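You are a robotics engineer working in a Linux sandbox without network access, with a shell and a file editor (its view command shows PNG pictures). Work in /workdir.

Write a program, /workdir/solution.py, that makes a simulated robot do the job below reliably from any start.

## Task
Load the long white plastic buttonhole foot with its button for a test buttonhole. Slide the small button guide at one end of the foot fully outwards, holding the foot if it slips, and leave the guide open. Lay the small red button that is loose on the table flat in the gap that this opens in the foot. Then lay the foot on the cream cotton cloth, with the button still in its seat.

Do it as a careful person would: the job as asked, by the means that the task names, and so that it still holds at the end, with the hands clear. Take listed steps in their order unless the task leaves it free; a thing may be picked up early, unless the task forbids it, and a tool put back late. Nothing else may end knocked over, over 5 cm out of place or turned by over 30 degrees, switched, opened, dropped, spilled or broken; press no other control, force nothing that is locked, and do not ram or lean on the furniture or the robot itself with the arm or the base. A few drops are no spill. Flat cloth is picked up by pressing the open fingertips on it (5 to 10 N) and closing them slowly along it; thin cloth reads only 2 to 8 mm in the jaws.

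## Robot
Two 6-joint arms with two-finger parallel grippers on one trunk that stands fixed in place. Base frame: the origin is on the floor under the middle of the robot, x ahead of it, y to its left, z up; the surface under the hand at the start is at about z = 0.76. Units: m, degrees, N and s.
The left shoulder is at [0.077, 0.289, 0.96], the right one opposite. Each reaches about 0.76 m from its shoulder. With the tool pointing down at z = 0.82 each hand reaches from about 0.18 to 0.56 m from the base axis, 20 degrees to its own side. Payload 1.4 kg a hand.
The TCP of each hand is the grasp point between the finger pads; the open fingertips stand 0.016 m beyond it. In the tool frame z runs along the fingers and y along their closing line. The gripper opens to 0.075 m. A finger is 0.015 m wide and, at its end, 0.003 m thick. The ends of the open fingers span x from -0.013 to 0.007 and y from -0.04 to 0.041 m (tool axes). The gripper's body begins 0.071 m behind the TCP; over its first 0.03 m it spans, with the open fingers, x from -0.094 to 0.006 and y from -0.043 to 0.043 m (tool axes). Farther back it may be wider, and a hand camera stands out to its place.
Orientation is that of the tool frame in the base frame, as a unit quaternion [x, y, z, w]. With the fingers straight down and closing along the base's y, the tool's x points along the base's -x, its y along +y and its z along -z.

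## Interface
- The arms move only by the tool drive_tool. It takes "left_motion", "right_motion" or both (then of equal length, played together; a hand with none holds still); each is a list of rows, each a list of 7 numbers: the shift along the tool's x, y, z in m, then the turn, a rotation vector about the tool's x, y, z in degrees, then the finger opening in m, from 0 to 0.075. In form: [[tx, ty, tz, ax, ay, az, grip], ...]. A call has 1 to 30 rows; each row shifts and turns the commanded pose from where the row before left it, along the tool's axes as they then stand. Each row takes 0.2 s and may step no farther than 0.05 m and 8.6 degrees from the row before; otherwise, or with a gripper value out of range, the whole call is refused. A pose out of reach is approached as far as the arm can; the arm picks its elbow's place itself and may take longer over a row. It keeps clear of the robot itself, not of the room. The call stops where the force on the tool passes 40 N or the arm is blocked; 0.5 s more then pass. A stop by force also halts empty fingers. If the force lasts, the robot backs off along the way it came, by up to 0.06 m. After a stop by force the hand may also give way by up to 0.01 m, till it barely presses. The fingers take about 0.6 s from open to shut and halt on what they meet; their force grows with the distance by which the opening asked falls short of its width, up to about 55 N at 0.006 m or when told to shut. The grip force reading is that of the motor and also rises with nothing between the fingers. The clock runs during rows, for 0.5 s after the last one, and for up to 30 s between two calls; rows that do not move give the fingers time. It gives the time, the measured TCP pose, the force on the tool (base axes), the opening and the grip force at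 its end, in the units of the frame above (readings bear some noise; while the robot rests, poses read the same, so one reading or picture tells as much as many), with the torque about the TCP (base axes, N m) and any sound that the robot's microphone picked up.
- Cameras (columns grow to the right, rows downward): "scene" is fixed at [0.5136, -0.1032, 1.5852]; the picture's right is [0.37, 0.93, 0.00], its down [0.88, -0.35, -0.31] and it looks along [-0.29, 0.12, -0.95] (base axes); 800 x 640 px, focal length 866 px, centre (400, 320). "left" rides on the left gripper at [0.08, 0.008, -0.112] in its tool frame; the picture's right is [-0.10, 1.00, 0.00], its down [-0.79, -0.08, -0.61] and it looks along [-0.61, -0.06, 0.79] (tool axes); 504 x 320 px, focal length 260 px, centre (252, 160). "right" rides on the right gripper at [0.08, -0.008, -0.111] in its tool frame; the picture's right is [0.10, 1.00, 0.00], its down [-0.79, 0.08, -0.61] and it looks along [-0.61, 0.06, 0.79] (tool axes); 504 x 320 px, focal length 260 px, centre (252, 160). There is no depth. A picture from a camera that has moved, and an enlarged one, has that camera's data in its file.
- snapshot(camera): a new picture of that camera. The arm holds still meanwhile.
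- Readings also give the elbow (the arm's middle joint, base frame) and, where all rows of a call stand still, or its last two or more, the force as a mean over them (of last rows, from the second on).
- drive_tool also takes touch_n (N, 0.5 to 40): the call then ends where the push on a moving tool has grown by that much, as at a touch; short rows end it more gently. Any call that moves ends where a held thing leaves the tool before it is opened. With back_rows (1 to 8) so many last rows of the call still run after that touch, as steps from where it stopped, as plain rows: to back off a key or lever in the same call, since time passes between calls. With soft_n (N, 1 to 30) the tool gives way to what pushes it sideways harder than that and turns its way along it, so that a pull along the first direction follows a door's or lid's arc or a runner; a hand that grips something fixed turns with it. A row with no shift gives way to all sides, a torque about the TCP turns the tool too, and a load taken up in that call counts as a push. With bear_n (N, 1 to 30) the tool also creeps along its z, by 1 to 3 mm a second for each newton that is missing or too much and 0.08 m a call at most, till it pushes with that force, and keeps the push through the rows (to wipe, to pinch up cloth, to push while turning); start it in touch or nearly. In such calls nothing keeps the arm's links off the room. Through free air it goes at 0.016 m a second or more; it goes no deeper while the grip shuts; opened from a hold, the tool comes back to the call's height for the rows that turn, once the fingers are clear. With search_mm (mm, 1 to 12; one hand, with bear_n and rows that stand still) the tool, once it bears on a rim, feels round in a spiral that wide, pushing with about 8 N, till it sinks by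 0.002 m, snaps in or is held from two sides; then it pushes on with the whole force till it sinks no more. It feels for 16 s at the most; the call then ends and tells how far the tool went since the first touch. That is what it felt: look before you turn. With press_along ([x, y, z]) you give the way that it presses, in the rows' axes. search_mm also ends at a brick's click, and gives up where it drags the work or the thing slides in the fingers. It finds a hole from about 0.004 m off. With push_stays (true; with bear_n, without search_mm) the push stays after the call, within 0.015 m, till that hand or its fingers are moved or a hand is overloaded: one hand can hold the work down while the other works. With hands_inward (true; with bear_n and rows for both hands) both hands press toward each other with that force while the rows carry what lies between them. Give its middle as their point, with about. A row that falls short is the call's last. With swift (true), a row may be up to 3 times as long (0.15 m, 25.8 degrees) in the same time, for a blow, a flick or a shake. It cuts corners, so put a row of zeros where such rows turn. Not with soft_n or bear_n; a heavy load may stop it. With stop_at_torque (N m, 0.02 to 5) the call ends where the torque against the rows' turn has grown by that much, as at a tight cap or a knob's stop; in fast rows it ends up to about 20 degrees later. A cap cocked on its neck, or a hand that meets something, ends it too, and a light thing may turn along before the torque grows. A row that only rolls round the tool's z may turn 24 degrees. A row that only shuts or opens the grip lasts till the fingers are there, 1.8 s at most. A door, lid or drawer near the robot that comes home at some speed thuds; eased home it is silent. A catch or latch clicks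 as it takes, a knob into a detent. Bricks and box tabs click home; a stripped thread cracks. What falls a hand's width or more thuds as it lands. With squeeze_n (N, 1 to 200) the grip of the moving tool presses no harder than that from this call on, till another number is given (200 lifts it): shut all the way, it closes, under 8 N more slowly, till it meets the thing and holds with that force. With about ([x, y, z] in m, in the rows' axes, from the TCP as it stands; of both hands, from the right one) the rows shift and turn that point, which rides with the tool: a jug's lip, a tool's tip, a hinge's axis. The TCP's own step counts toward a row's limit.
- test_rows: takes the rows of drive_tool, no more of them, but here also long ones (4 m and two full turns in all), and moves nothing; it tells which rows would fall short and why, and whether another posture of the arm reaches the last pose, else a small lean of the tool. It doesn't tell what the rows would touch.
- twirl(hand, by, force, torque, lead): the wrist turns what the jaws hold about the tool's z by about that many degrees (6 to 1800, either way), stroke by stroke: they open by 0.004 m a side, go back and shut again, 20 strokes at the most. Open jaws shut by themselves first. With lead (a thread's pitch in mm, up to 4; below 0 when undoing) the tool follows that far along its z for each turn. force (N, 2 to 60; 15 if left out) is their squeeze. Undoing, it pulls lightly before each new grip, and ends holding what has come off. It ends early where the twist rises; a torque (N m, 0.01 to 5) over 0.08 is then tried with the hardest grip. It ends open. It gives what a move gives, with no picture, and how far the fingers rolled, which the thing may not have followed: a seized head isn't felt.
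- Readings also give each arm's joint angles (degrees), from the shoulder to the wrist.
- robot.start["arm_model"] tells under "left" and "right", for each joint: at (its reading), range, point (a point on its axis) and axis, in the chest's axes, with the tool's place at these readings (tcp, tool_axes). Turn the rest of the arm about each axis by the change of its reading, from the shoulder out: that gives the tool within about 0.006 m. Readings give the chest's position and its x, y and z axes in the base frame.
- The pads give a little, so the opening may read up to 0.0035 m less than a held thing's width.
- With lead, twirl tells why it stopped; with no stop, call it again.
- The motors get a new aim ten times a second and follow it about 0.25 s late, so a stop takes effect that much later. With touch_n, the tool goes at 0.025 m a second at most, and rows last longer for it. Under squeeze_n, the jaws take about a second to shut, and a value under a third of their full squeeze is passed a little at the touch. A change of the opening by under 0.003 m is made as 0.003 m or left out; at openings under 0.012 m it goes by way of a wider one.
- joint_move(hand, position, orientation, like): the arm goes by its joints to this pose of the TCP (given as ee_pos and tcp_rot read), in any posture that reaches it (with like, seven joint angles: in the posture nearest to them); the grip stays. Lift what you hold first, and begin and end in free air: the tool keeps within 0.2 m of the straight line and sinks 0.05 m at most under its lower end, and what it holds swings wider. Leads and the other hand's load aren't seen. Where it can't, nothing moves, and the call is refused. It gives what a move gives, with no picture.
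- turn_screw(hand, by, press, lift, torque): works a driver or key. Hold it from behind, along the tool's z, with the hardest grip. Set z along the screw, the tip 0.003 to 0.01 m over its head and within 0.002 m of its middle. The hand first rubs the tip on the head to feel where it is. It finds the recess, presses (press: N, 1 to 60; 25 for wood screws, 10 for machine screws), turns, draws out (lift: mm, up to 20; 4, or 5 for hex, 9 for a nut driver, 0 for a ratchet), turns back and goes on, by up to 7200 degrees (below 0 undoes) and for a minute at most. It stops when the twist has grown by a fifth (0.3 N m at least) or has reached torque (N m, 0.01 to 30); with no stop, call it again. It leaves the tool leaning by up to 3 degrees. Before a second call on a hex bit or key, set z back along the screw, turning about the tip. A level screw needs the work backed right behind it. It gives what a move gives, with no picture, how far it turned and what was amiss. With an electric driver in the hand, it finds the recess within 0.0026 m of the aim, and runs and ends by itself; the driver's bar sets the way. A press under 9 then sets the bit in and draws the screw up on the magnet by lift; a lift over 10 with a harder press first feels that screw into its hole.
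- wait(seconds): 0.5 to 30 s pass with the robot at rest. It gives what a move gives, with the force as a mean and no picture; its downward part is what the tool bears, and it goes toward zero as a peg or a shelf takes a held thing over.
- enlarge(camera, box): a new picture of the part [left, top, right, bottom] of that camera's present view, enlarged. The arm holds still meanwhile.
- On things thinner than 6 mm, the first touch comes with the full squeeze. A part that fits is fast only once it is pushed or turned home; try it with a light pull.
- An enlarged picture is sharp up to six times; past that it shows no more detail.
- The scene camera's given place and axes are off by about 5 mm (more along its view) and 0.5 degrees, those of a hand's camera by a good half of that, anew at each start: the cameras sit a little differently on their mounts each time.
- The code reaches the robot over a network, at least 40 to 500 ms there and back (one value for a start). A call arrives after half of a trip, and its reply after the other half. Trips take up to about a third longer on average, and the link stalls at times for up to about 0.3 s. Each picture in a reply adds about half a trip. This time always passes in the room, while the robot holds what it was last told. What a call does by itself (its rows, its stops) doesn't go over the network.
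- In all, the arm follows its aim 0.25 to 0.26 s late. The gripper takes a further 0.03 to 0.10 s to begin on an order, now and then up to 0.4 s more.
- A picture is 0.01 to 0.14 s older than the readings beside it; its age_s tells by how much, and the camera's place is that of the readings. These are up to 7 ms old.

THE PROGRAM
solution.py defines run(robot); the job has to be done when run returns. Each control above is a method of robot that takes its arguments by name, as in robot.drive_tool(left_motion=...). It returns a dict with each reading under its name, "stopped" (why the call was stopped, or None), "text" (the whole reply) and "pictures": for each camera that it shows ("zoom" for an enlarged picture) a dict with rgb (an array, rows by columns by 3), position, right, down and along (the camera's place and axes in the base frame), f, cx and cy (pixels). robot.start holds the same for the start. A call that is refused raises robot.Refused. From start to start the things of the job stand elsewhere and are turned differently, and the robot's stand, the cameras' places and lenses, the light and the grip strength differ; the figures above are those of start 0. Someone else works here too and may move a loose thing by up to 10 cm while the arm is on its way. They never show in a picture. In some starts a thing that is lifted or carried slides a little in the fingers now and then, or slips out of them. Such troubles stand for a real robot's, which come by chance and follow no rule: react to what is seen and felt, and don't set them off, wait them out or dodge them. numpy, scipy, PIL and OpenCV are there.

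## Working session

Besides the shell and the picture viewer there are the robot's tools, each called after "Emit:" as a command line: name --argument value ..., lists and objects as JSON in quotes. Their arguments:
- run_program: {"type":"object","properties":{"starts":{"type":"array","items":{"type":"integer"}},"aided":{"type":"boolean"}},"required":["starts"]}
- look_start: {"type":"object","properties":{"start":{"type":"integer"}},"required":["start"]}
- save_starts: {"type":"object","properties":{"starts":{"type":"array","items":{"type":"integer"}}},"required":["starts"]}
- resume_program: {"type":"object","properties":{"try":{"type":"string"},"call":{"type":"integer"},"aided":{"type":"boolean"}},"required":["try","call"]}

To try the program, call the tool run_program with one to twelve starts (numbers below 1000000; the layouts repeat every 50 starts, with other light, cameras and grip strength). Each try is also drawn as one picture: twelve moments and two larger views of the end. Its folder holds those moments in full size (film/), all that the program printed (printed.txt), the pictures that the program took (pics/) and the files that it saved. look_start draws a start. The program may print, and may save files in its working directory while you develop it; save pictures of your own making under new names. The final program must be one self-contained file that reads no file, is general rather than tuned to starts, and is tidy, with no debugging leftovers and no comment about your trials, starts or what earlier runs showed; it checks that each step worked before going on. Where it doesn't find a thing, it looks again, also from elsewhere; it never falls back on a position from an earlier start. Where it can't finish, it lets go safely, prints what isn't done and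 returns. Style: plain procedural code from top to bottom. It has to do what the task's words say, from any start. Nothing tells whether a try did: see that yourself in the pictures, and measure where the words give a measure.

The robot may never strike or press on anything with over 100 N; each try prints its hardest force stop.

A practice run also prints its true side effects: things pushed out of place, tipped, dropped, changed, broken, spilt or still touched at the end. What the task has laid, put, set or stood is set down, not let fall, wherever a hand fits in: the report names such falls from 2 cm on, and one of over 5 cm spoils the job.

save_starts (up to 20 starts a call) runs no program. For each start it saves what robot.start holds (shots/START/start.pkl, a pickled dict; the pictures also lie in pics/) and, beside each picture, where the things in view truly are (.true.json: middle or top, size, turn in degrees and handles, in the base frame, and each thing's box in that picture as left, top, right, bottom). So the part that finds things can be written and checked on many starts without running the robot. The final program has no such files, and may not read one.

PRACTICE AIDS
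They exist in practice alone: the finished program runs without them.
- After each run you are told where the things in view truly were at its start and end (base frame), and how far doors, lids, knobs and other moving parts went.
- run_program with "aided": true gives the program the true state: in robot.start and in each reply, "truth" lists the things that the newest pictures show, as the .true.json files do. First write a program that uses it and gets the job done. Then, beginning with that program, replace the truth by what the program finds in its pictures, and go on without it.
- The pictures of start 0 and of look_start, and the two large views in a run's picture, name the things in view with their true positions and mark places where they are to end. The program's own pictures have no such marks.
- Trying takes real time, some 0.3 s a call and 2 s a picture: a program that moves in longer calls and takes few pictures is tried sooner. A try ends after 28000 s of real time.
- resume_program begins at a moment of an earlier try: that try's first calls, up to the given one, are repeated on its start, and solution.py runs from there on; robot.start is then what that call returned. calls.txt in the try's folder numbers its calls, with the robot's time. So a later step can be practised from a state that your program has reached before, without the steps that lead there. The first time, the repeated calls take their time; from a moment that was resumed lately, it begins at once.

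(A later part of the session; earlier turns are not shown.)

Emit:
run_program --starts '[151,152,153,155,156,77]' --aided true

```text
start 151: the program ran to its end; ended at 729 s after 646 calls; force stops 0; side effects: none; picture: runs/021_start151/film.png
truly, at the start (base frame, m): button guide plate middle [0.409, -0.024, 0.763], slid to 0.012 (shut 0.012, open 0.028); small button middle [0.364, 0.129, 0.761], turned -89.0 degrees; button seat top [0.414, -0.032, 0.763], turned -144.0 degrees; white buttonhole foot middle [0.377, 0.022, 0.764], turned -144.0 degrees; cotton sample piece middle [0.52, -0.018, 0.76], its own corners [[0.441, 0.047, 0.761], [0.447, -0.081, 0.76], [0.594, -0.08, 0.761], [0.588, 0.047, 0.76]], 100% lying open; lint brush middle [0.449, 0.258, 0.763], turned -78.0 degrees; cloth offcut middle [0.489, 0.167, 0.761], its own corners [[0.448, 0.193, 0.76], [0.48, 0.13, 0.76], [0.529, 0.142, 0.76], [0.497, 0.205, 0.76]], 100% lying open; buttonhole foot carriage middle [0.36, 0.041, 0.762], slid to -0.0 (shut 0.0, open 0.034); small button middle [0.46, -0.122, 0.761], turned -27.0 degrees; thimble middle [0.53, 0.265, 0.771], turned -90.0 degrees; zigzag presser foot middle [0.514, -0.215, 0.763], turned -90.0 degrees; tailors chalk middle [0.569, 0.122, 0.763], turned -64.0 degrees; large button middle [0.565, -0.115, 0.761], turned -77.0 degrees; accessory tray middle [0.621, -0.296, 0.812], slid to 0.0 (shut 0.0, open 0.1); small button middle [0.641, 0.165, 0.765], turned -11.0 degrees; large button middle [0.644, 0.201, 0.765], turned -55.0 degrees
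truly, at the end (base frame, m): button guide plate middle [0.409, -0.039, 0.763], slid to 0.028 (shut 0.012, open 0.028); small button middle [0.386, -0.006, 0.763], turned -120.0 degrees; button seat top [0.406, -0.035, 0.763], turned -147.0 degrees; white buttonhole foot middle [0.371, 0.021, 0.764], turned -147.0 degrees; cotton sample piece middle [0.52, -0.018, 0.76], its own corners [[0.441, 0.047, 0.761], [0.447, -0.081, 0.76], [0.594, -0.08, 0.761], [0.588, 0.047, 0.76]], 100% lying open; lint brush middle [0.449, 0.258, 0.763], turned -78.0 degrees; spare bobbin middle [0.525, -0.275, 0.766], turned -52.0 degrees; thimble middle [0.53, 0.265, 0.771], turned -90.0 degrees; creased cotton piece middle [0.528, 0.531, 0.773], its own corners [[0.423, 0.663, 0.774], [0.417, 0.42, 0.783], [0.617, 0.406, 0.774], [0.627, 0.649, 0.773]], 100% lying open; pressing board middle [0.525, 0.535, 0.766], turned -90.0 degrees; zigzag presser foot middle [0.514, -0.215, 0.763], turned -90.0 degrees; cloth offcut middle [0.489, 0.167, 0.761], its own corners [[0.448, 0.193, 0.76], [0.48, 0.13, 0.76], [0.529, 0.142, 0.76], [0.497, 0.205, 0.76]], 100% lying open; small button middle [0.46, -0.122, 0.761], turned -27.0 degrees; accessory tray middle [0.621, -0.296, 0.812], slid to 0.0 (shut 0.0, open 0.1); sewing machine middle [0.642, -0.42, 0.937], turned -90.0 degrees; buttonhole foot carriage middle [0.355, 0.041, 0.762], slid to -0.0 (shut 0.0, open 0.034)
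truly, parts that move: button guide plate slides from 12 (shut) to 28 (open) mm: 12 at the start, 12 to 28 on the way, 28 at the end; buttonhole foot carriage slides from 0 (shut) to 34 (open) mm: -0 at the start, -0.1 to 0.1 on the way, -0 at the end; accessory tray slides from 0 (shut) to 100 (open) mm: 0 at the start, 0 to 0 on the way, 0 at the end; presser foot lever turns from 0 (shut) to 55 (open) degrees: 0.8 at the start, 0.8 to 0.8 on the way, 0.8 at the end
Setback SABOTAGE [-32.   0.   6.]
Setback: the fingertips do not get down at the foot
Setback: the fingers closed on nothing, or on the wrong thing
Setback: the fingertips do not get down at the foot
Setback: the fingertips do not get down at the foot
Setback: the fingertips do not get down at the foot
Setback: the fingertips do not get down at the foot
Setback: the fingertips do not get down at the foot
Setback: the fingertips do not get down at the foot
Not done: seat the button; lay the foot on the cloth

start 152: the program ran to its end; ended at 237 s after 145 calls; force stops 0; side effects: none; picture: runs/021_start152/film.png
truly, at the start (base frame, m): button guide plate middle [0.326, -0.086, 0.763], slid to 0.012 (shut 0.012, open 0.028); small button middle [0.297, 0.072, 0.761], turned -149.0 degrees; button seat top [0.333, -0.093, 0.763], turned -133.0 degrees; white buttonhole foot middle [0.286, -0.048, 0.764], turned -133.0 degrees; cotton sample piece middle [0.47, -0.018, 0.76], its own corners [[0.391, 0.047, 0.761], [0.397, -0.081, 0.76], [0.544, -0.08, 0.761], [0.538, 0.047, 0.76]], 100% lying open; small button middle [0.41, -0.122, 0.761], turned -27.0 degrees; zigzag presser foot middle [0.464, -0.215, 0.763], turned -90.0 degrees; spare bobbin middle [0.475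, -0.275, 0.766], turned -52.0 degrees; buttonhole foot carriage middle [0.266, -0.032, 0.762], slid to -0.0 (shut 0.0, open 0.034); large button middle [0.515, -0.115, 0.761], turned -77.0 degrees; bobbin cover latch middle [0.569, -0.321, 0.847], slid to -0.0 (shut 0.0, open 0.003); accessory tray middle [0.571, -0.296, 0.812], slid to 0.0 (shut 0.0, open 0.1); bobbin cover middle [0.573, -0.351, 0.847], turned -90.0 degrees; cloth offcut middle [0.439, 0.168, 0.761], its own corners [[0.398, 0.193, 0.76], [0.43, 0.13, 0.76], [0.479, 0.142, 0.76], [0.447, 0.205, 0.76]], 100% lying open; lint brush middle [0.399, 0.258, 0.763], turned -78.0 degrees; presser foot holder middle [0.617, -0.35, 0.879], slid to 0.0001 (shut 0.0, open 0.007)
truly, at the end (base frame, m): button guide plate middle [0.514, -0.057, 0.764], slid to 0.0278 (shut 0.012, open 0.028); small button middle [0.507, -0.052, 0.765], turned 105.0 degrees; button seat top [0.51, -0.054, 0.764], turned -132.0 degrees; white buttonhole foot middle [0.462, -0.008, 0.765], turned -132.0 degrees; cotton sample piece middle [0.469, -0.018, 0.76], its own corners [[0.391, 0.047, 0.761], [0.396, -0.081, 0.76], [0.543, -0.08, 0.761], [0.538, 0.047, 0.76]], 100% lying open; lint brush middle [0.399, 0.258, 0.763], turned -78.0 degrees; spare bobbin middle [0.475, -0.275, 0.766], turned -52.0 degrees; thimble middle [0.48, 0.265, 0.771], turned -90.0 degrees; creased cotton piece middle [0.478, 0.531, 0.773], its own corners [[0.373, 0.663, 0.774], [0.367, 0.42, 0.783], [0.567, 0.406, 0.774], [0.577, 0.649, 0.773]], 100% lying open; pressing board middle [0.475, 0.535, 0.766], turned -90.0 degrees; zigzag presser foot middle [0.464, -0.215, 0.763], turned -90.0 degrees; bobbin cover middle [0.573, -0.351, 0.847],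 turned -90.0 degrees; bobbin cover latch middle [0.569, -0.321, 0.847], slid to -0.0 (shut 0.0, open 0.003); thread bobbin middle [0.574, -0.351, 0.84], turned -44.0 degrees; cloth offcut middle [0.439, 0.168, 0.761], its own corners [[0.398, 0.193, 0.76], [0.43, 0.13, 0.76], [0.479, 0.142, 0.76], [0.447, 0.205, 0.76]], 100% lying open; needle bar middle [0.6, -0.351, 0.918], slid to 0.0 (shut 0.0, open 0.03)
truly, parts that move: button guide plate slides from 12 (shut) to 28 (open) mm: 12 at the start, 12 to 28 on the way, 27.8 at the end; buttonhole foot carriage slides from 0 (shut) to 34 (open) mm: -0 at the start, -0 to 0.1 on the way, -0 at the end; bobbin cover latch slides from 0 (shut) to 3 (open) mm: -0 at the start, -0 to -0 on the way, -0 at the end; accessory tray slides from 0 (shut) to 100 (open) mm: 0 at the start, 0 to 0 on the way, 0 at the end; presser foot holder slides from 0 (shut) to 7 (open) mm: 0.1 at the start, 0.1 to 0.1 on the way, 0.1 at the end; needle bar slides from 0 (shut) to 30 (open) mm: 0 at the start, 0 to 0 on the way, 0 at the end; presser foot lever turns from 0 (shut) to 55 (open) degrees: 0.8 at the start, 0.8 to 0.8 on the way, 0.8 at the end
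Setback SABOTAGE [-10.   0.   7.]
Done.

start 153: the program ran to its end; ended at 383 s after 265 calls; force stops 0; side effects: none; picture: runs/021_start153/film.png
truly, at the start (base frame, m): button guide plate middle [0.281, -0.017, 0.763], slid to 0.012 (shut 0.012, open 0.028); small button middle [0.384, 0.087, 0.761], turned 112.0 degrees; button seat top [0.271, -0.014, 0.763], turned 77.0 degrees; white buttonhole foot middle [0.335, -0.031, 0.764], turned 77.0 degrees; cotton sample piece middle [0.52, -0.068, 0.76], its own corners [[0.441, -0.003, 0.761], [0.447, -0.131, 0.76], [0.594, -0.13, 0.761], [0.588, -0.003, 0.76]], 100% lying open; buttonhole foot carriage middle [0.36, -0.035, 0.762], slid to -0.0 (shut 0.0, open 0.034); lint brush middle [0.449, 0.208, 0.763], turned -78.0 degrees; small button middle [0.46, -0.172, 0.761], turned -27.0 degrees; cloth offcut middle [0.489, 0.117, 0.761], its own corners [[0.448, 0.143, 0.76], [0.48, 0.08, 0.76], [0.529, 0.092, 0.76], [0.497, 0.155, 0.76]], 100% lying open; thimble middle [0.53, 0.215, 0.771], turned -90.0 degrees; zigzag presser foot middle [0.514, -0.265, 0.763], turned -90.0 degrees; large button middle [0.565, -0.165, 0.761], turned -77.0 degrees; tailors chalk middle [0.569, 0.072, 0.763], turned -64.0 degrees; spare bobbin middle [0.525, -0.325, 0.766], turned -52.0 degrees; start and stop key middle [0.587, -0.375, 0.946], slid to -0.0 (shut 0.0, open 0.003); large button middle [0.644, 0.151, 0.765], turned -55.0 degrees
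truly, at the end (base frame, m): button guide plate middle [0.468, -0.036, 0.764], slid to 0.028 (shut 0.012, open 0.028); small button middle [0.472, -0.036, 0.765], turned 136.0 degrees; button seat top [0.473, -0.039, 0.764], turned 53.0 degrees; white buttonhole foot middle [0.525, -0.08, 0.765], turned 53.0 degrees; cotton sample piece middle [0.521, -0.068, 0.76], its own corners [[0.443, -0.003, 0.761], [0.448, -0.131, 0.76], [0.595, -0.13, 0.761], [0.59, -0.003, 0.76]], 100% lying open; lint brush middle [0.449, 0.208, 0.763], turned -78.0 degrees; spare bobbin middle [0.525, -0.325, 0.766], turned -52.0 degrees; creased cotton piece middle [0.528, 0.481, 0.773], its own corners [[0.423, 0.613, 0.774], [0.417, 0.37, 0.783], [0.617, 0.356, 0.774], [0.627, 0.599, 0.773]], 100% lying open; zigzag presser foot middle [0.514, -0.265, 0.763], turned -90.0 degrees; pressing board middle [0.525, 0.485, 0.766], turned -90.0 degrees; small button middle [0.46, -0.172, 0.761], turned -27.0 degrees; thimble middle [0.53, 0.215, 0.771], turned -90.0 degrees; bobbin cover latch middle [0.619, -0.371, 0.847], slid to -0.0 (shut 0.0, open 0.003); bobbin cover middle [0.623, -0.401, 0.847], turned -90.0 degrees; accessory tray middle [0.621, -0.346, 0.812], slid to 0.0 (shut 0.0, open 0.1); cloth offcut middle [0.489, 0.117, 0.761], its own corners [[0.448, 0.143, 0.76], [0.48, 0.08, 0.76], [0.529, 0.092, 0.76], [0.497, 0.155, 0.76]], 100% lying open
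truly, parts that move: button guide plate slides from 12 (shut) to 28 (open) mm: 12 at the start, 12 to 28 on the way, 28 at the end; buttonhole foot carriage slides from 0 (shut) to 34 (open) mm: -0 at the start, -0.1 to 0.1 on the way, -0 at the end; start and stop key slides from 0 (shut) to 3 (open) mm: -0 at the start, -0 to -0 on the way, -0 at the end; bobbin cover latch slides from 0 (shut) to 3 (open) mm: -0 at the start, -0 to -0 on the way, -0 at the end; accessory tray slides from 0 (shut) to 100 (open) mm: 0 at the start, 0 to 0 on the way, 0 at the end
Setback SABOTAGE [-70.   1.   5.]
Done.

start 155: the program ran to its end; ended at 417 s after 271 calls; force stops 0; side effects: none; picture: runs/021_start155/film.png
truly, at the start (base frame, m): button guide plate middle [0.377, 0.009, 0.764], slid to 0.012 (shut 0.012, open 0.028); small button middle [0.367, 0.097, 0.761], turned 19.0 degrees; button seat top [0.385, 0.003, 0.763], turned -119.0 degrees; white buttonhole foot middle [0.329, 0.037, 0.765], turned -119.0 degrees; cotton sample piece middle [0.47, -0.018, 0.76], its own corners [[0.391, 0.047, 0.761], [0.397, -0.081, 0.76], [0.544, -0.08, 0.761], [0.538, 0.048, 0.76]], 100% lying open; small button middle [0.41, -0.122, 0.761], turned -27.0 degrees; buttonhole foot carriage middle [0.306, 0.048, 0.762], slid to 0.0 (shut 0.0, open 0.034); zigzag presser foot middle [0.465, -0.215, 0.763], turned -90.0 degrees; large button middle [0.515, -0.115, 0.761], turned -77.0 degrees; cloth offcut middle [0.439, 0.168, 0.761], its own corners [[0.398, 0.193, 0.76], [0.43, 0.13, 0.76], [0.479, 0.142, 0.76], [0.447, 0.205, 0.76]], 100% lying open; lint brush middle [0.399, 0.258, 0.763], turned -78.0 degrees; spare bobbin middle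 [0.475, -0.275, 0.766], turned -52.0 degrees; thimble middle [0.48, 0.265, 0.771], turned -90.0 degrees; tailors chalk middle [0.519, 0.122, 0.763], turned -64.0 degrees; accessory tray middle [0.571, -0.296, 0.812], slid to 0.0 (shut 0.0, open 0.1); small button middle [0.591, 0.165, 0.765], turned -11.0 degrees
truly, at the end (base frame, m): button guide plate middle [0.516, -0.044, 0.764], slid to 0.028 (shut 0.012, open 0.028); small button middle [0.512, -0.041, 0.765], turned 118.0 degrees; button seat top [0.512, -0.041, 0.764], turned -127.0 degrees; white buttonhole foot middle [0.461, 0.0, 0.765], turned -127.0 degrees; cotton sample piece middle [0.47, -0.018, 0.76], its own corners [[0.391, 0.046, 0.761], [0.397, -0.081, 0.76], [0.544, -0.08, 0.761], [0.538, 0.048, 0.76]], 100% lying open; lint brush middle [0.399, 0.258, 0.763], turned -78.0 degrees; spare bobbin middle [0.475, -0.275, 0.766], turned -52.0 degrees; thimble middle [0.48, 0.265, 0.771], turned -90.0 degrees; creased cotton piece middle [0.478, 0.531, 0.773], its own corners [[0.373, 0.663, 0.774], [0.367, 0.42, 0.783], [0.567, 0.406, 0.774], [0.577, 0.649, 0.773]], 100% lying open; zigzag presser foot middle [0.465, -0.215, 0.763], turned -90.0 degrees; pressing board middle [0.475, 0.535, 0.766], turned -90.0 degrees; bobbin cover middle [0.573, -0.35, 0.847], turned -90.0 degrees; cloth offcut middle [0.439, 0.168, 0.761], its own corners [[0.398, 0.193, 0.76], [0.43, 0.13, 0.76], [0.479, 0.142, 0.76], [0.447, 0.205, 0.76]], 100% lying open; accessory tray middle [0.571, -0.296, 0.812], slid to 0.0 (shut 0.0, open 0.1); sewing machine middle [0.592, -0.42, 0.937], turned -90.0 degrees; small button middle [0.41, -0.122, 0.761], turned -27.0 degrees
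truly, parts that move: button guide plate slides from 12 (shut) to 28 (open) mm: 12 at the start, 12 to 28 on the way, 28 at the end; buttonhole foot carriage slides from 0 (shut) to 34 (open) mm: 0 at the start, 0 to 0.1 on the way, -0 at the end; accessory tray slides from 0 (shut) to 100 (open) mm: 0 at the start, 0 to 0 on the way, 0 at the end; needle bar slides from 0 (shut) to 30 (open) mm: 0 at the start, 0 to 0 on the way, 0 at the end
Setback SABOTAGE [  2. -17.   0.]
Done.

start 156: the program ran to its end; ended at 171 s after 138 calls; force stops 0; side effects: none; picture: runs/021_start156/film.png
truly, at the start (base frame, m): button guide plate middle [0.311, -0.007, 0.763], slid to 0.012 (shut 0.012, open 0.028); small button middle [0.406, 0.01, 0.761], turned -161.0 degrees; button seat top [0.307, 0.002, 0.763], turned 29.0 degrees; white buttonhole foot middle [0.337, -0.056, 0.764], turned 29.0 degrees; cotton sample piece middle [0.52, -0.068, 0.76], its own corners [[0.441, -0.003, 0.761], [0.447, -0.131, 0.76], [0.594, -0.13, 0.761], [0.588, -0.003, 0.76]], 100% lying open; lint brush middle [0.449, 0.208, 0.763], turned -78.0 degrees; cloth offcut middle [0.489, 0.117, 0.761], its own corners [[0.448, 0.143, 0.76], [0.48, 0.08, 0.76], [0.529, 0.092, 0.76], [0.497, 0.155, 0.76]], 100% lying open; buttonhole foot carriage middle [0.352, -0.077, 0.762], slid to -0.0 (shut 0.0, open 0.034); thimble middle [0.53, 0.215, 0.771], turned -90.0 degrees; small button middle [0.46, -0.172, 0.761], turned -27.0 degrees; tailors chalk middle [0.569, 0.072, 0.763], turned -64.0 degrees; large button middle [0.644, 0.151, 0.765], turned -55.0 degrees; zigzag presser foot middle [0.514, -0.265, 0.763], turned -90.0 degrees; large button middle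 [0.659, 0.199, 0.765], turned -22.0 degrees; small button middle [0.661, 0.144, 0.765], turned -51.0 degrees; large button middle [0.565, -0.165, 0.761], turned -77.0 degrees
truly, at the end (base frame, m): button guide plate middle [0.473, -0.035, 0.764], slid to 0.0279 (shut 0.012, open 0.028); small button middle [0.479, -0.036, 0.765], turned -113.0 degrees; button seat top [0.478, -0.038, 0.764], turned 52.0 degrees; white buttonhole foot middle [0.528, -0.079, 0.765], turned 52.0 degrees; cotton sample piece middle [0.52, -0.069, 0.76], its own corners [[0.442, -0.004, 0.761], [0.447, -0.131, 0.76], [0.594, -0.13, 0.761], [0.588, -0.003, 0.76]], 100% lying open; lint brush middle [0.449, 0.208, 0.763], turned -78.0 degrees; spare bobbin middle [0.525, -0.325, 0.766], turned -52.0 degrees; creased cotton piece middle [0.528, 0.481, 0.773], its own corners [[0.423, 0.613, 0.774], [0.417, 0.37, 0.783], [0.617, 0.356, 0.774], [0.627, 0.599, 0.773]], 100% lying open; zigzag presser foot middle [0.514, -0.265, 0.763], turned -90.0 degrees; pressing board middle [0.525, 0.485, 0.766], turned -90.0 degrees; small button middle [0.46, -0.172, 0.761], turned -27.0 degrees; thimble middle [0.53, 0.215, 0.771], turned -90.0 degrees; bobbin cover latch middle [0.619, -0.371, 0.847], slid to -0.0 (shut 0.0, open 0.003); bobbin cover middle [0.623, -0.401, 0.847], turned -90.0 degrees; thread bobbin middle [0.624, -0.401, 0.84], turned -44.0 degrees; accessory tray middle [0.621, -0.346, 0.812], slid to 0.0 (shut 0.0, open 0.1)
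truly, parts that move: button guide plate slides from 12 (shut) to 28 (open) mm: 12 at the start, 12 to 27.9 on the way, 27.9 at the end; buttonhole foot carriage slides from 0 (shut) to 34 (open) mm: -0 at the start, -0 to 0.1 on the way, -0 at the end; start and stop key slides from 0 (shut) to 3 (open) mm: -0 at the start, -0 to -0 on the way, -0 at the end; bobbin cover latch slides from 0 (shut) to 3 (open) mm: -0 at the start, -0 to -0 on the way, -0 at the end; accessory tray slides from 0 (shut) to 100 (open) mm: 0 at the start, 0 to 0 on the way, 0 at the end
Done.

start 77: the program ran to its end; ended at 187 s after 148 calls; force stops 0; side effects: none; picture: runs/021_start77/film.png
truly, at the start (base frame, m): button guide plate middle [0.537, 0.126, 0.763], slid to 0.012 (shut 0.012, open 0.028); small button middle [0.432, 0.194, 0.761], turned 146.0 degrees; button seat top [0.547, 0.125, 0.763], turned -93.0 degrees; white buttonhole foot middle [0.482, 0.129, 0.764], turned -93.0 degrees; cotton sample piece middle [0.57, 0.032, 0.76], its own corners [[0.491, 0.097, 0.761], [0.497, -0.031, 0.76], [0.644, -0.03, 0.761], [0.638, 0.097, 0.76]], 100% lying open; buttonhole foot carriage middle [0.456, 0.129, 0.762], slid to -0.0 (shut 0.0, open 0.034); lint brush middle [0.499, 0.308, 0.763], turned -78.0 degrees; cloth offcut middle [0.539, 0.217, 0.761], its own corners [[0.498, 0.243, 0.76], [0.53, 0.18, 0.76], [0.579, 0.192, 0.76], [0.547, 0.255, 0.76]], 100% lying open; small button middle [0.51, -0.072, 0.761], turned -27.0 degrees; thimble middle [0.58, 0.315, 0.771], turned -90.0 degrees; tailors chalk middle [0.619, 0.172, 0.763], turned -64.0 degrees; zigzag presser foot middle [0.564, -0.165, 0.763], turned -90.0 degrees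; spare bobbin middle [0.575, -0.225, 0.766], turned -52.0 degrees; large button middle [0.615, -0.065, 0.761], turned -77.0 degrees; small button middle [0.691, 0.215, 0.765], turned -11.0 degrees; large button middle [0.694, 0.251, 0.765], turned -55.0 degrees
truly, at the end (base frame, m): button guide plate middle [0.616, -0.002, 0.764], slid to 0.028 (shut 0.012, open 0.028); small button middle [0.611, -0.001, 0.765], turned 124.0 degrees; button seat top [0.611, 0.001, 0.764], turned -129.0 degrees; white buttonhole foot middle [0.561, 0.043, 0.765], turned -129.0 degrees; cotton sample piece middle [0.569, 0.033, 0.76], its own corners [[0.491, 0.098, 0.761], [0.496, -0.029, 0.76], [0.643, -0.029, 0.761], [0.638, 0.098, 0.76]], 100% lying open; lint brush middle [0.499, 0.308, 0.763], turned -78.0 degrees; thimble middle [0.58, 0.315, 0.771], turned -90.0 degrees; cloth offcut middle [0.539, 0.217, 0.761], its own corners [[0.498, 0.243, 0.76], [0.53, 0.18, 0.76], [0.579, 0.192, 0.76], [0.547, 0.255, 0.76]], 100% lying open; spare bobbin middle [0.575, -0.225, 0.766], turned -52.0 degrees; creased cotton piece middle [0.578, 0.581, 0.773], its own corners [[0.473, 0.713, 0.774], [0.467, 0.47, 0.783], [0.667, 0.456, 0.774], [0.677, 0.699, 0.773]], 100% lying open; pressing board middle [0.575, 0.585, 0.766], turned -90.0 degrees; zigzag presser foot middle [0.564, -0.165, 0.763], turned -90.0 degrees; sewing machine middle [0.692, -0.37, 0.937], turned -90.0 degrees; small button middle [0.51, -0.072, 0.761], turned -27.0 degrees; tailors chalk middle [0.619, 0.172, 0.763], turned -64.0 degrees; accessory tray middle [0.671, -0.246, 0.812], slid to 0.0 (shut 0.0, open 0.1)
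truly, parts that move: button guide plate slides from 12 (shut) to 28 (open) mm: 12 at the start, 12 to 28 on the way, 28 at the end; buttonhole foot carriage slides from 0 (shut) to 34 (open) mm: -0 at the start, -0 to 0.1 on the way, -0 at the end; presser foot lever turns from 0 (shut) to 55 (open) degrees: 0.8 at the start, 0.8 to 0.8 on the way, 0.8 at the end; bobbin cover latch slides from 0 (shut) to 3 (open) mm: -0 at the start, -0 to -0 on the way, -0 at the end; accessory tray slides from 0 (shut) to 100 (open) mm: 0 at the start, 0 to 0 on the way, 0 at the end
Done.
```

```bash
cd /workdir; ls; wc -l src/*.py dev/*.py; cat mk.sh; cat src/10_head.py src/20_arm.py
```

```text
dev
mk.sh
mont.py
pics
runs
shots
sm.py
solution.py
src
src_bak3
start0
tl.py
    94 src/10_head.py
   219 src/20_arm.py
   152 src/30_see.py
    89 src/40_close.py
   134 src/50_foot.py
   109 src/60_survey.py
   419 src/70_steps.py
    97 src/80_run.py
    96 dev/base.py
    37 dev/bundle.py
    17 dev/carry.py
    30 dev/e1.py
    25 dev/e2.py
    18 dev/e3.py
    15 dev/e4.py
    42 dev/e5.py
    28 dev/e6.py
    23 dev/e7.py
     3 dev/ed.py
    13 dev/fe.py
   115 dev/fit.py
    48 dev/hook.py
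    25 dev/kin.py
    40 dev/lib.py
    15 dev/miss.py
    18 dev/reach.py
    11 dev/reach2.py
    30 dev/sab.py
    18 dev/t.py
    24 dev/ts.py
    20 dev/u.py
  2024 total
#!/bin/bash
cd /workdir; cat src/[1-8]*.py dev/hook.py "$@" > solution.py
"""Load a buttonhole foot with its button and lay it on the cloth.

The shut fingertips go into the gap between the foot's fixed jaw and its button guide and
open there: one finger holds the foot, the other slides the guide out. Then the button is
pinched by its rim and set into the gap, and the foot is carried level to the cloth.
Lengths are in metres, angles in radians, unless a name or a comment says otherwise.
"""
import itertools

import cv2
import numpy as np
from scipy.ndimage import gaussian_filter1d, map_coordinates
from scipy.optimize import least_squares
from scipy.spatial.transform import Rotation

MM, DEG = 0.001, np.pi / 180
TABLE = 0.76
UP = np.array([0.0, 0.0, 1.0])
SIDE = {"left": 1, "right": -1}

# The foot in its own frame: origin under the frame's middle, x toward the guide, z up.
# Each box is (x from, to, y from, to, z from, to) in mm.
FRAME_BOXES = [
    (-53.5, 53.5, 7.55, 10.4, 0, 4.7),         # rails
    (-53.5, 53.5, -10.4, -7.55, 0, 4.7),
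    (-53.5, -39.7, -10.3, 10.3, 0.8, 4.5),     # toe
    (-36.6, -17.6, -7.55, 7.55, 0.7, 1.6),     # carriage
    (19.4, 53.5, -7.55, 7.55, 0, 1.1),         # floor
    (51.0, 54.9, -7.8, 7.8, 3, 8.2),           # fixed jaw
    (4.55, 8.75, 10.4, 13.95, 0.6, 8.75),      # fixed tab
]
GUIDE_BOXES = [
    (31.0, 67.1, -7.25, 7.25, 1.65, 2.85),     # tongue
    (64.8, 71.55, -8.75, 8.75, 0, 8.9),        # block
    (26.6, 31.5, 6.0, 14.0, 5.1, 8.6),         # sliding tab
]
JAW_X, SHUT_GAP, TRAVEL = 53.5 * MM, 12 * MM, 16 * MM
SEAT = np.array([66.5, 0, 3]) * MM
BUTTON_RADIUS, BUTTON_HEIGHT = 7.5 * MM, 3 * MM
CLOTH_SIZE = np.array([0.147, 0.128])
HOLDS = np.array([-35, -15, 26]) * MM          # where the rails are free of tabs, the guide open
FOOT_ENDS, FOOT_WIDTH = np.array([[-53.5, 0, 0], [87.5, 0, 0]]) * MM, 20.8 * MM
FOOT_MIDDLE = FOOT_ENDS[:, 0].mean()
WORK_MIDDLE, WORK_HALF = np.array([0.43, 0.03, TABLE]), 0.27
STEPS = ["open the button guide", "seat the button", "lay the foot on the cloth"]
ROUNDS = 24
AWKWARD = 400                                  # the cost beyond which a pose is a last resort

# The arm. Its pose is taken at the middle of the fingers' flat ends, the "tip".
TIP = np.array([0, 0, 0.016])
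WRIST = np.array([-0.044, 0, -0.1823])         # the wrist's centre from the tip, tool axes
UPPER_ARM, FOREARM, WRIST_LINK, ELBOW_OFFSET = 0.264, 0.2522, 0.074, 13.76 * DEG
STRETCH, TRUNK_X = UPPER_ARM + FOREARM - 8 * MM, 0.25    # how far out and in the wrist may go
JOINT_PLAY = np.array([0.2, 0.6, 0.2, 0.2, 0.35, 0.35]) * DEG
JOINT_STIFFNESS = np.array([80, 80, 80, 40, 10, 10])      # N m a radian
FINGER_CORNER = np.array([6.0, 2.76, -0.7]) * MM          # from the middle of its pad's end
FINGER_HULLS = [
    [(6.5, -1, 0.5), (6.5, 3.5, 0.5), (-6, -1, 0.5), (-6, 3.5, 0.5),
     (7.5, -1, -34), (7.5, 11, -34), (-36, -1, -34)],
    [(7.5, -1, -34), (7.5, 11, -34), (-36, -1, -34), (8, -1, -80), (8, 33, -76), (-65, -1, -68)],
]
OPEN, CARRY_HEIGHT = 0.075, 17 * MM
GENTLY, FIRMLY = 4, 7                          # squeezes in N; the things weigh a few grams


class Setback(Exception):
    """A step did not work; the scene has to be looked at again."""


def turn(vector):
    return Rotation.from_rotvec(vector).as_matrix()


def turn_of(matrix):
    return Rotation.from_matrix(matrix).as_rotvec()


def heading(yaw):
    return np.array([np.cos(yaw), np.sin(yaw), 0.0])


def wrap(angle):
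    return (angle + np.pi) % (2 * np.pi) - np.pi


def pointing_down(yaw, lean=0.0):
    """Tool axes with the camera facing along yaw and the fingers leaning that way."""
    return turn(UP * yaw) @ turn([0, np.pi - lean, 0])


def yaw_of(axes):
    return np.arctan2(-axes[0, 1], axes[1, 1])


# ---------------------------------------------------------------- moving an arm

def joints_for(name, tip, axes, stretch=1.0):
    """Base, shoulder, elbow, wrist pitch, wrist swing and roll angles for a pose.

    A pose that stretches the arm farther than it may is drawn in, at the same height.
    """
    wrist = tip + axes @ WRIST - [0.06, 0.3 * SIDE[name], 0.96]
    base = np.arctan2(wrist[1], wrist[0])
    out, along = heading(base), axes[:, 2]
    pitch = np.arctan2(-along[2], along @ out)
    far = wrist @ out - 0.02 - WRIST_LINK * np.cos(pitch)
    high = wrist[2] + WRIST_LINK * np.sin(pitch)
    far = min(far, np.sqrt(stretch ** 2 - high ** 2))
    bend = np.arccos(np.clip((far ** 2 + high ** 2 - UPPER_ARM ** 2 - FOREARM ** 2)
                             / (2 * UPPER_ARM * FOREARM), -1, 1))
    shoulder = np.arctan2(far, high) - np.arctan2(FOREARM * np.sin(bend),
                                                  UPPER_ARM + FOREARM * np.cos(bend))
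    elbow = bend + ELBOW_OFFSET
    unrolled = -np.sin(pitch) * out - np.cos(pitch) * UP
    return np.array([base, shoulder, elbow, pitch + np.pi / 2 - shoulder - elbow,
                     np.arcsin(along @ np.cross(UP, out)),
                     np.arctan2(np.cross(unrolled, axes[:, 0]) @ along, unrolled @ axes[:, 0])])


def pose_for(name, joints):
    base, shoulder, elbow, wrist_pitch, swing, roll = joints
    out = heading(base)
    forearm, pitch = shoulder + elbow - ELBOW_OFFSET, shoulder + elbow + wrist_pitch - np.pi / 2
    link = np.cos(pitch) * out - np.sin(pitch) * UP
    wrist = ([0.06, 0.3 * SIDE[name], 0.96] + 0.02 * out + WRIST_LINK * link
             + UPPER_ARM * (np.sin(shoulder) * out + np.cos(shoulder) * UP)
             + FOREARM * (np.sin(forearm) * out + np.cos(forearm) * UP))
    along = np.cos(swing) * link + np.sin(swing) * np.cross(UP, out)
    across = turn(along * roll) @ (-np.sin(pitch) * out - np.cos(pitch) * UP)
    axes = np.column_stack([across, np.cross(along, across), along])
    return wrist - axes @ WRIST, axes


def outward(hand, place):
    """The heading from the arm's base to a place."""
    return np.arctan2(place[1] - 0.3 * SIDE[hand["name"]], place[0] - 0.06)


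def take_reading(hand, reply):
    name = hand["name"]
    axes = Rotation.from_quat(reply[name + "_tcp_rot"]).as_matrix()
    hand["tip"], hand["read_axes"] = reply[name + "_ee_pos"] + axes @ TIP, axes
    hand["joints"] = joints_for(name, hand["tip"], axes)
    hand["gap"], hand["posture"] = reply[name + "_finger_gap"], reply[name + "_joint angles"]


def new_hand(robot, name):
    """All that is known of an arm. Skew, shift and mount are errors that are learnt by sight."""
    hand = {"robot": robot, "name": name, "grip": OPEN, "taken_from": None, "astray": False, "margin": 2,
            "skew": np.zeros(3), "skew_trust": np.eye(2) / (4 * DEG) ** 2,
            "shift": np.zeros(3), "calibrated": False}
    take_reading(hand, robot.start)
    hand["aim"] = hand["joints"]
    hand["lens"], axes = robot.snapshot(camera=name)["pictures"][name], hand["read_axes"]
    hand["mount"] = (axes.T @ (hand["lens"]["position"] - hand["tip"]),
                     axes.T @ camera_axes(hand["lens"]))
    return hand


def skew_turn(hand, tip, axes):
    """The turn from the tool axes as read to the true ones; it is fixed in the arm's plane."""
    return turn(turn(UP * outward(hand, tip + axes @ WRIST)) @ hand["skew"])


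def true_axes(hand):
    return skew_turn(hand, hand["tip"], hand["read_axes"]) @ hand["read_axes"]


def joints_to_reach(hand, tip, axes):
    """The joint angles that come nearest to a true pose within the arm's sound range."""
    axes = skew_turn(hand, tip, axes).T @ axes
    ahead = max(0.0, TRUNK_X - (tip + axes @ WRIST)[0])
    return joints_for(hand["name"], tip + [ahead, 0, 0], axes, STRETCH)


def leeway(hand, tip, axes):
    """What is left to the nearest limit: mm to full stretch or the trunk, degrees to a stop."""
    axes = skew_turn(hand, tip, axes).T @ axes
    _, _, elbow, pitch, swing, roll = joints_for(hand["name"], tip, axes)
    slack = STRETCH - (UPPER_ARM + FOREARM) * np.cos((elbow - ELBOW_OFFSET) / 2)
    return min(slack / MM, ((tip + axes @ WRIST)[0] - TRUNK_X) / MM,
               3 * (86 - abs(pitch) / DEG), 60 - abs(swing) / DEG, 2 * (114 - abs(roll) / DEG))


def out_of_reach(hand, what):
    """The setback of a place that was too far; the hand keeps farther from its limits hereafter."""
    hand["margin"] += 3
    return Setback(f"{what} lies out of the {hand['name']} hand's reach")


def drive(hand, aims, grip=None, **options):
    """Play a list of joint aims as rows of tool steps."""
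    name = hand["name"]
    hand["grip"] = hand["grip"] if grip is None else float(grip)
    for first in range(0, len(aims), 30):
        rows = []
        for aim in aims[first:first + 30]:
            (tip0, axes0), (tip1, axes1) = pose_for(name, hand["aim"]), pose_for(name, aim)
            shift = axes0.T @ (tip1 - axes1 @ TIP - tip0) + TIP
            rows.append([*shift.tolist(), *(turn_of(axes0.T @ axes1) / DEG).tolist(), hand["grip"]])
            hand["aim"] = aim
        reply = hand["robot"].drive_tool(**{name + "_motion": rows}, **options)
        take_reading(hand, reply)
        if reply["stopped"]:
            hand["aim"] = hand["joints"]
            raise Setback(f"the {name} arm stopped: {reply['stopped']}")
        if "out of reach" in reply["text"] or np.abs(hand["joints"] - hand["aim"]).max() > 8 * DEG:
            hand["aim"], hand["astray"] = hand["joints"], True
            raise out_of_reach(hand, "a pose")


def straight_path(hand, tip, axes, step, angle_step):
    """Joint angles along a straight line, turning about the vertical the way the wrist allows."""
    tip0, axes0 = hand["tip"], true_axes(hand)
    start, end = hand["joints"], joints_to_reach(hand, tip, axes)
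    by_joints = (end[0] - end[5]) - (start[0] - start[5])
    swing = by_joints + wrap(yaw_of(axes) - yaw_of(axes0) - by_joints)
    tilt = turn_of(axes0.T @ turn(-UP * swing) @ axes)
    count = int(max(2, np.linalg.norm(tip - tip0) / step + 1,
                    (abs(swing) + np.linalg.norm(tilt)) / angle_step + 1))
    return [start] + [joints_to_reach(hand, tip0 + (tip - tip0) * t,
                                      turn(UP * swing * t) @ axes0 @ turn(tilt * t))
                      for t in np.linspace(0, 1, count + 1)[1:]]


def move(hand, tip, axes=None, grip=None, step=0.03, angle_step=6 * DEG):
    """Go straight to a pose. Each joint is aimed past its place by its frictional play."""
    axes = true_axes(hand) if axes is None else axes
    path = straight_path(hand, np.asarray(tip, float), axes, step, angle_step)
    lead, aims = hand["aim"] - path[0], []
    for before, after in zip(path, path[1:]):
        share = np.clip(np.abs(after - before) / (0.1 * DEG), 0, 1)
        wanted = lead + share * (np.sign(after - before) * JOINT_PLAY - lead)
        wanted = wanted.clip(-1.4 * JOINT_PLAY, 1.4 * JOINT_PLAY)
        lead = lead + np.clip(wanted - lead, -0.8 * DEG, 0.8 * DEG)
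        aims.append(after + lead)
    drive(hand, aims, grip)


def tip_jacobian(hand):
    return np.column_stack([(pose_for(hand["name"], hand["joints"] + 1e-4 * unit)[0] - hand["tip"])
                            / 1e-4 for unit in np.eye(6)])


def is_near(hand, tip, level, upright):
    miss = tip - hand["tip"]
    return np.hypot(*miss[:2]) < level and abs(miss[2]) < upright


def settle(hand, tip, level=0.8 * MM, upright=1.5 * MM, tries=8):
    """Trim the tip's place with base, shoulder and wrist till the readings agree with it."""
    used = [0, 1, 3]
    for _ in range(tries):
        if is_near(hand, tip, level, upright):
            return
        jacobian, aim = tip_jacobian(hand), hand["aim"].copy()
        for j, need in zip(used, np.linalg.solve(jacobian[:, used], tip - hand["tip"])):
            if abs(need) * np.linalg.norm(jacobian[:, j]) > (0.7 * upright if j == 1 else 0.3 * MM):
                way = np.sign(need)
                lead = np.clip(way * (aim[j] - hand["joints"][j]), 0.8 * JOINT_PLAY[j], 1.2 * DEG)
                aim[j] = hand["joints"][j] + 0.8 * need + way * lead
        drive(hand, [(hand["aim"] + aim) / 2, aim])


def press_down(hand, newtons):
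    """Load the joints so that the tip presses straight down, beyond their friction."""
    torques = tip_jacobian(hand).T @ (-newtons * UP)
    aim = hand["aim"].copy()
    aim[1:4] = hand["joints"][1:4] + torques[1:4] / JOINT_STIFFNESS[1:4]
    aim[1:3] += np.sign(torques[1:3]) * JOINT_PLAY[1:3]
    drive(hand, [hand["aim"] + (aim - hand["aim"]) * t for t in (0.3, 0.6, 1, 1)])


def relax(hand):
    """Take the load off the joints; friction keeps them where they are."""
    drive(hand, [(hand["aim"] + hand["joints"]) / 2, hand["joints"]])


def lift_off(hand):
    """Ease the shoulder up till the tip has just left what it bore on."""
    relax(hand)
    level = hand["tip"][2] + 1 * MM
    for step in np.array([0.45] + [0.13] * 8) * DEG:
        if hand["tip"][2] < level:
            drive(hand, [hand["aim"] - step * np.eye(6)[1]])
            note("  lift", (hand["tip"][2] - level) * 1000 + 1)


def set_grip(hand, grip, squeeze=200):
    drive(hand, [hand["aim"]] * 4, grip, squeeze_n=squeeze)


def rise(hand, height, step=0.03):
    """Go straight up to a height over the table."""
    level = TABLE + hand["shift"][2] + height
    if hand["tip"][2] < level - 3 * MM:
        move(hand, [*hand["tip"][:2], level], step=step)


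def park(hand):
    """Rise, then draw back to the arm's own side, out of the scene camera's view."""
    side = SIDE[hand["name"]]
    tip, axes = np.array([0.27, 0.38 * side, TABLE + 0.17]), pointing_down(side * 20 * DEG)
    if not is_near(hand, tip, 0.03, 0.03):
        rise(hand, 0.05)
        move(hand, tip, axes, OPEN)
    if hand["astray"]:
        take_reading(hand, hand["robot"].joint_move(
            hand=hand["name"], position=(tip - axes @ TIP).tolist(),
            orientation=Rotation.from_matrix(axes).as_quat().tolist(), like=list(hand["posture"])))
        hand["aim"], hand["astray"] = joints_for(hand["name"], tip, axes), False
```

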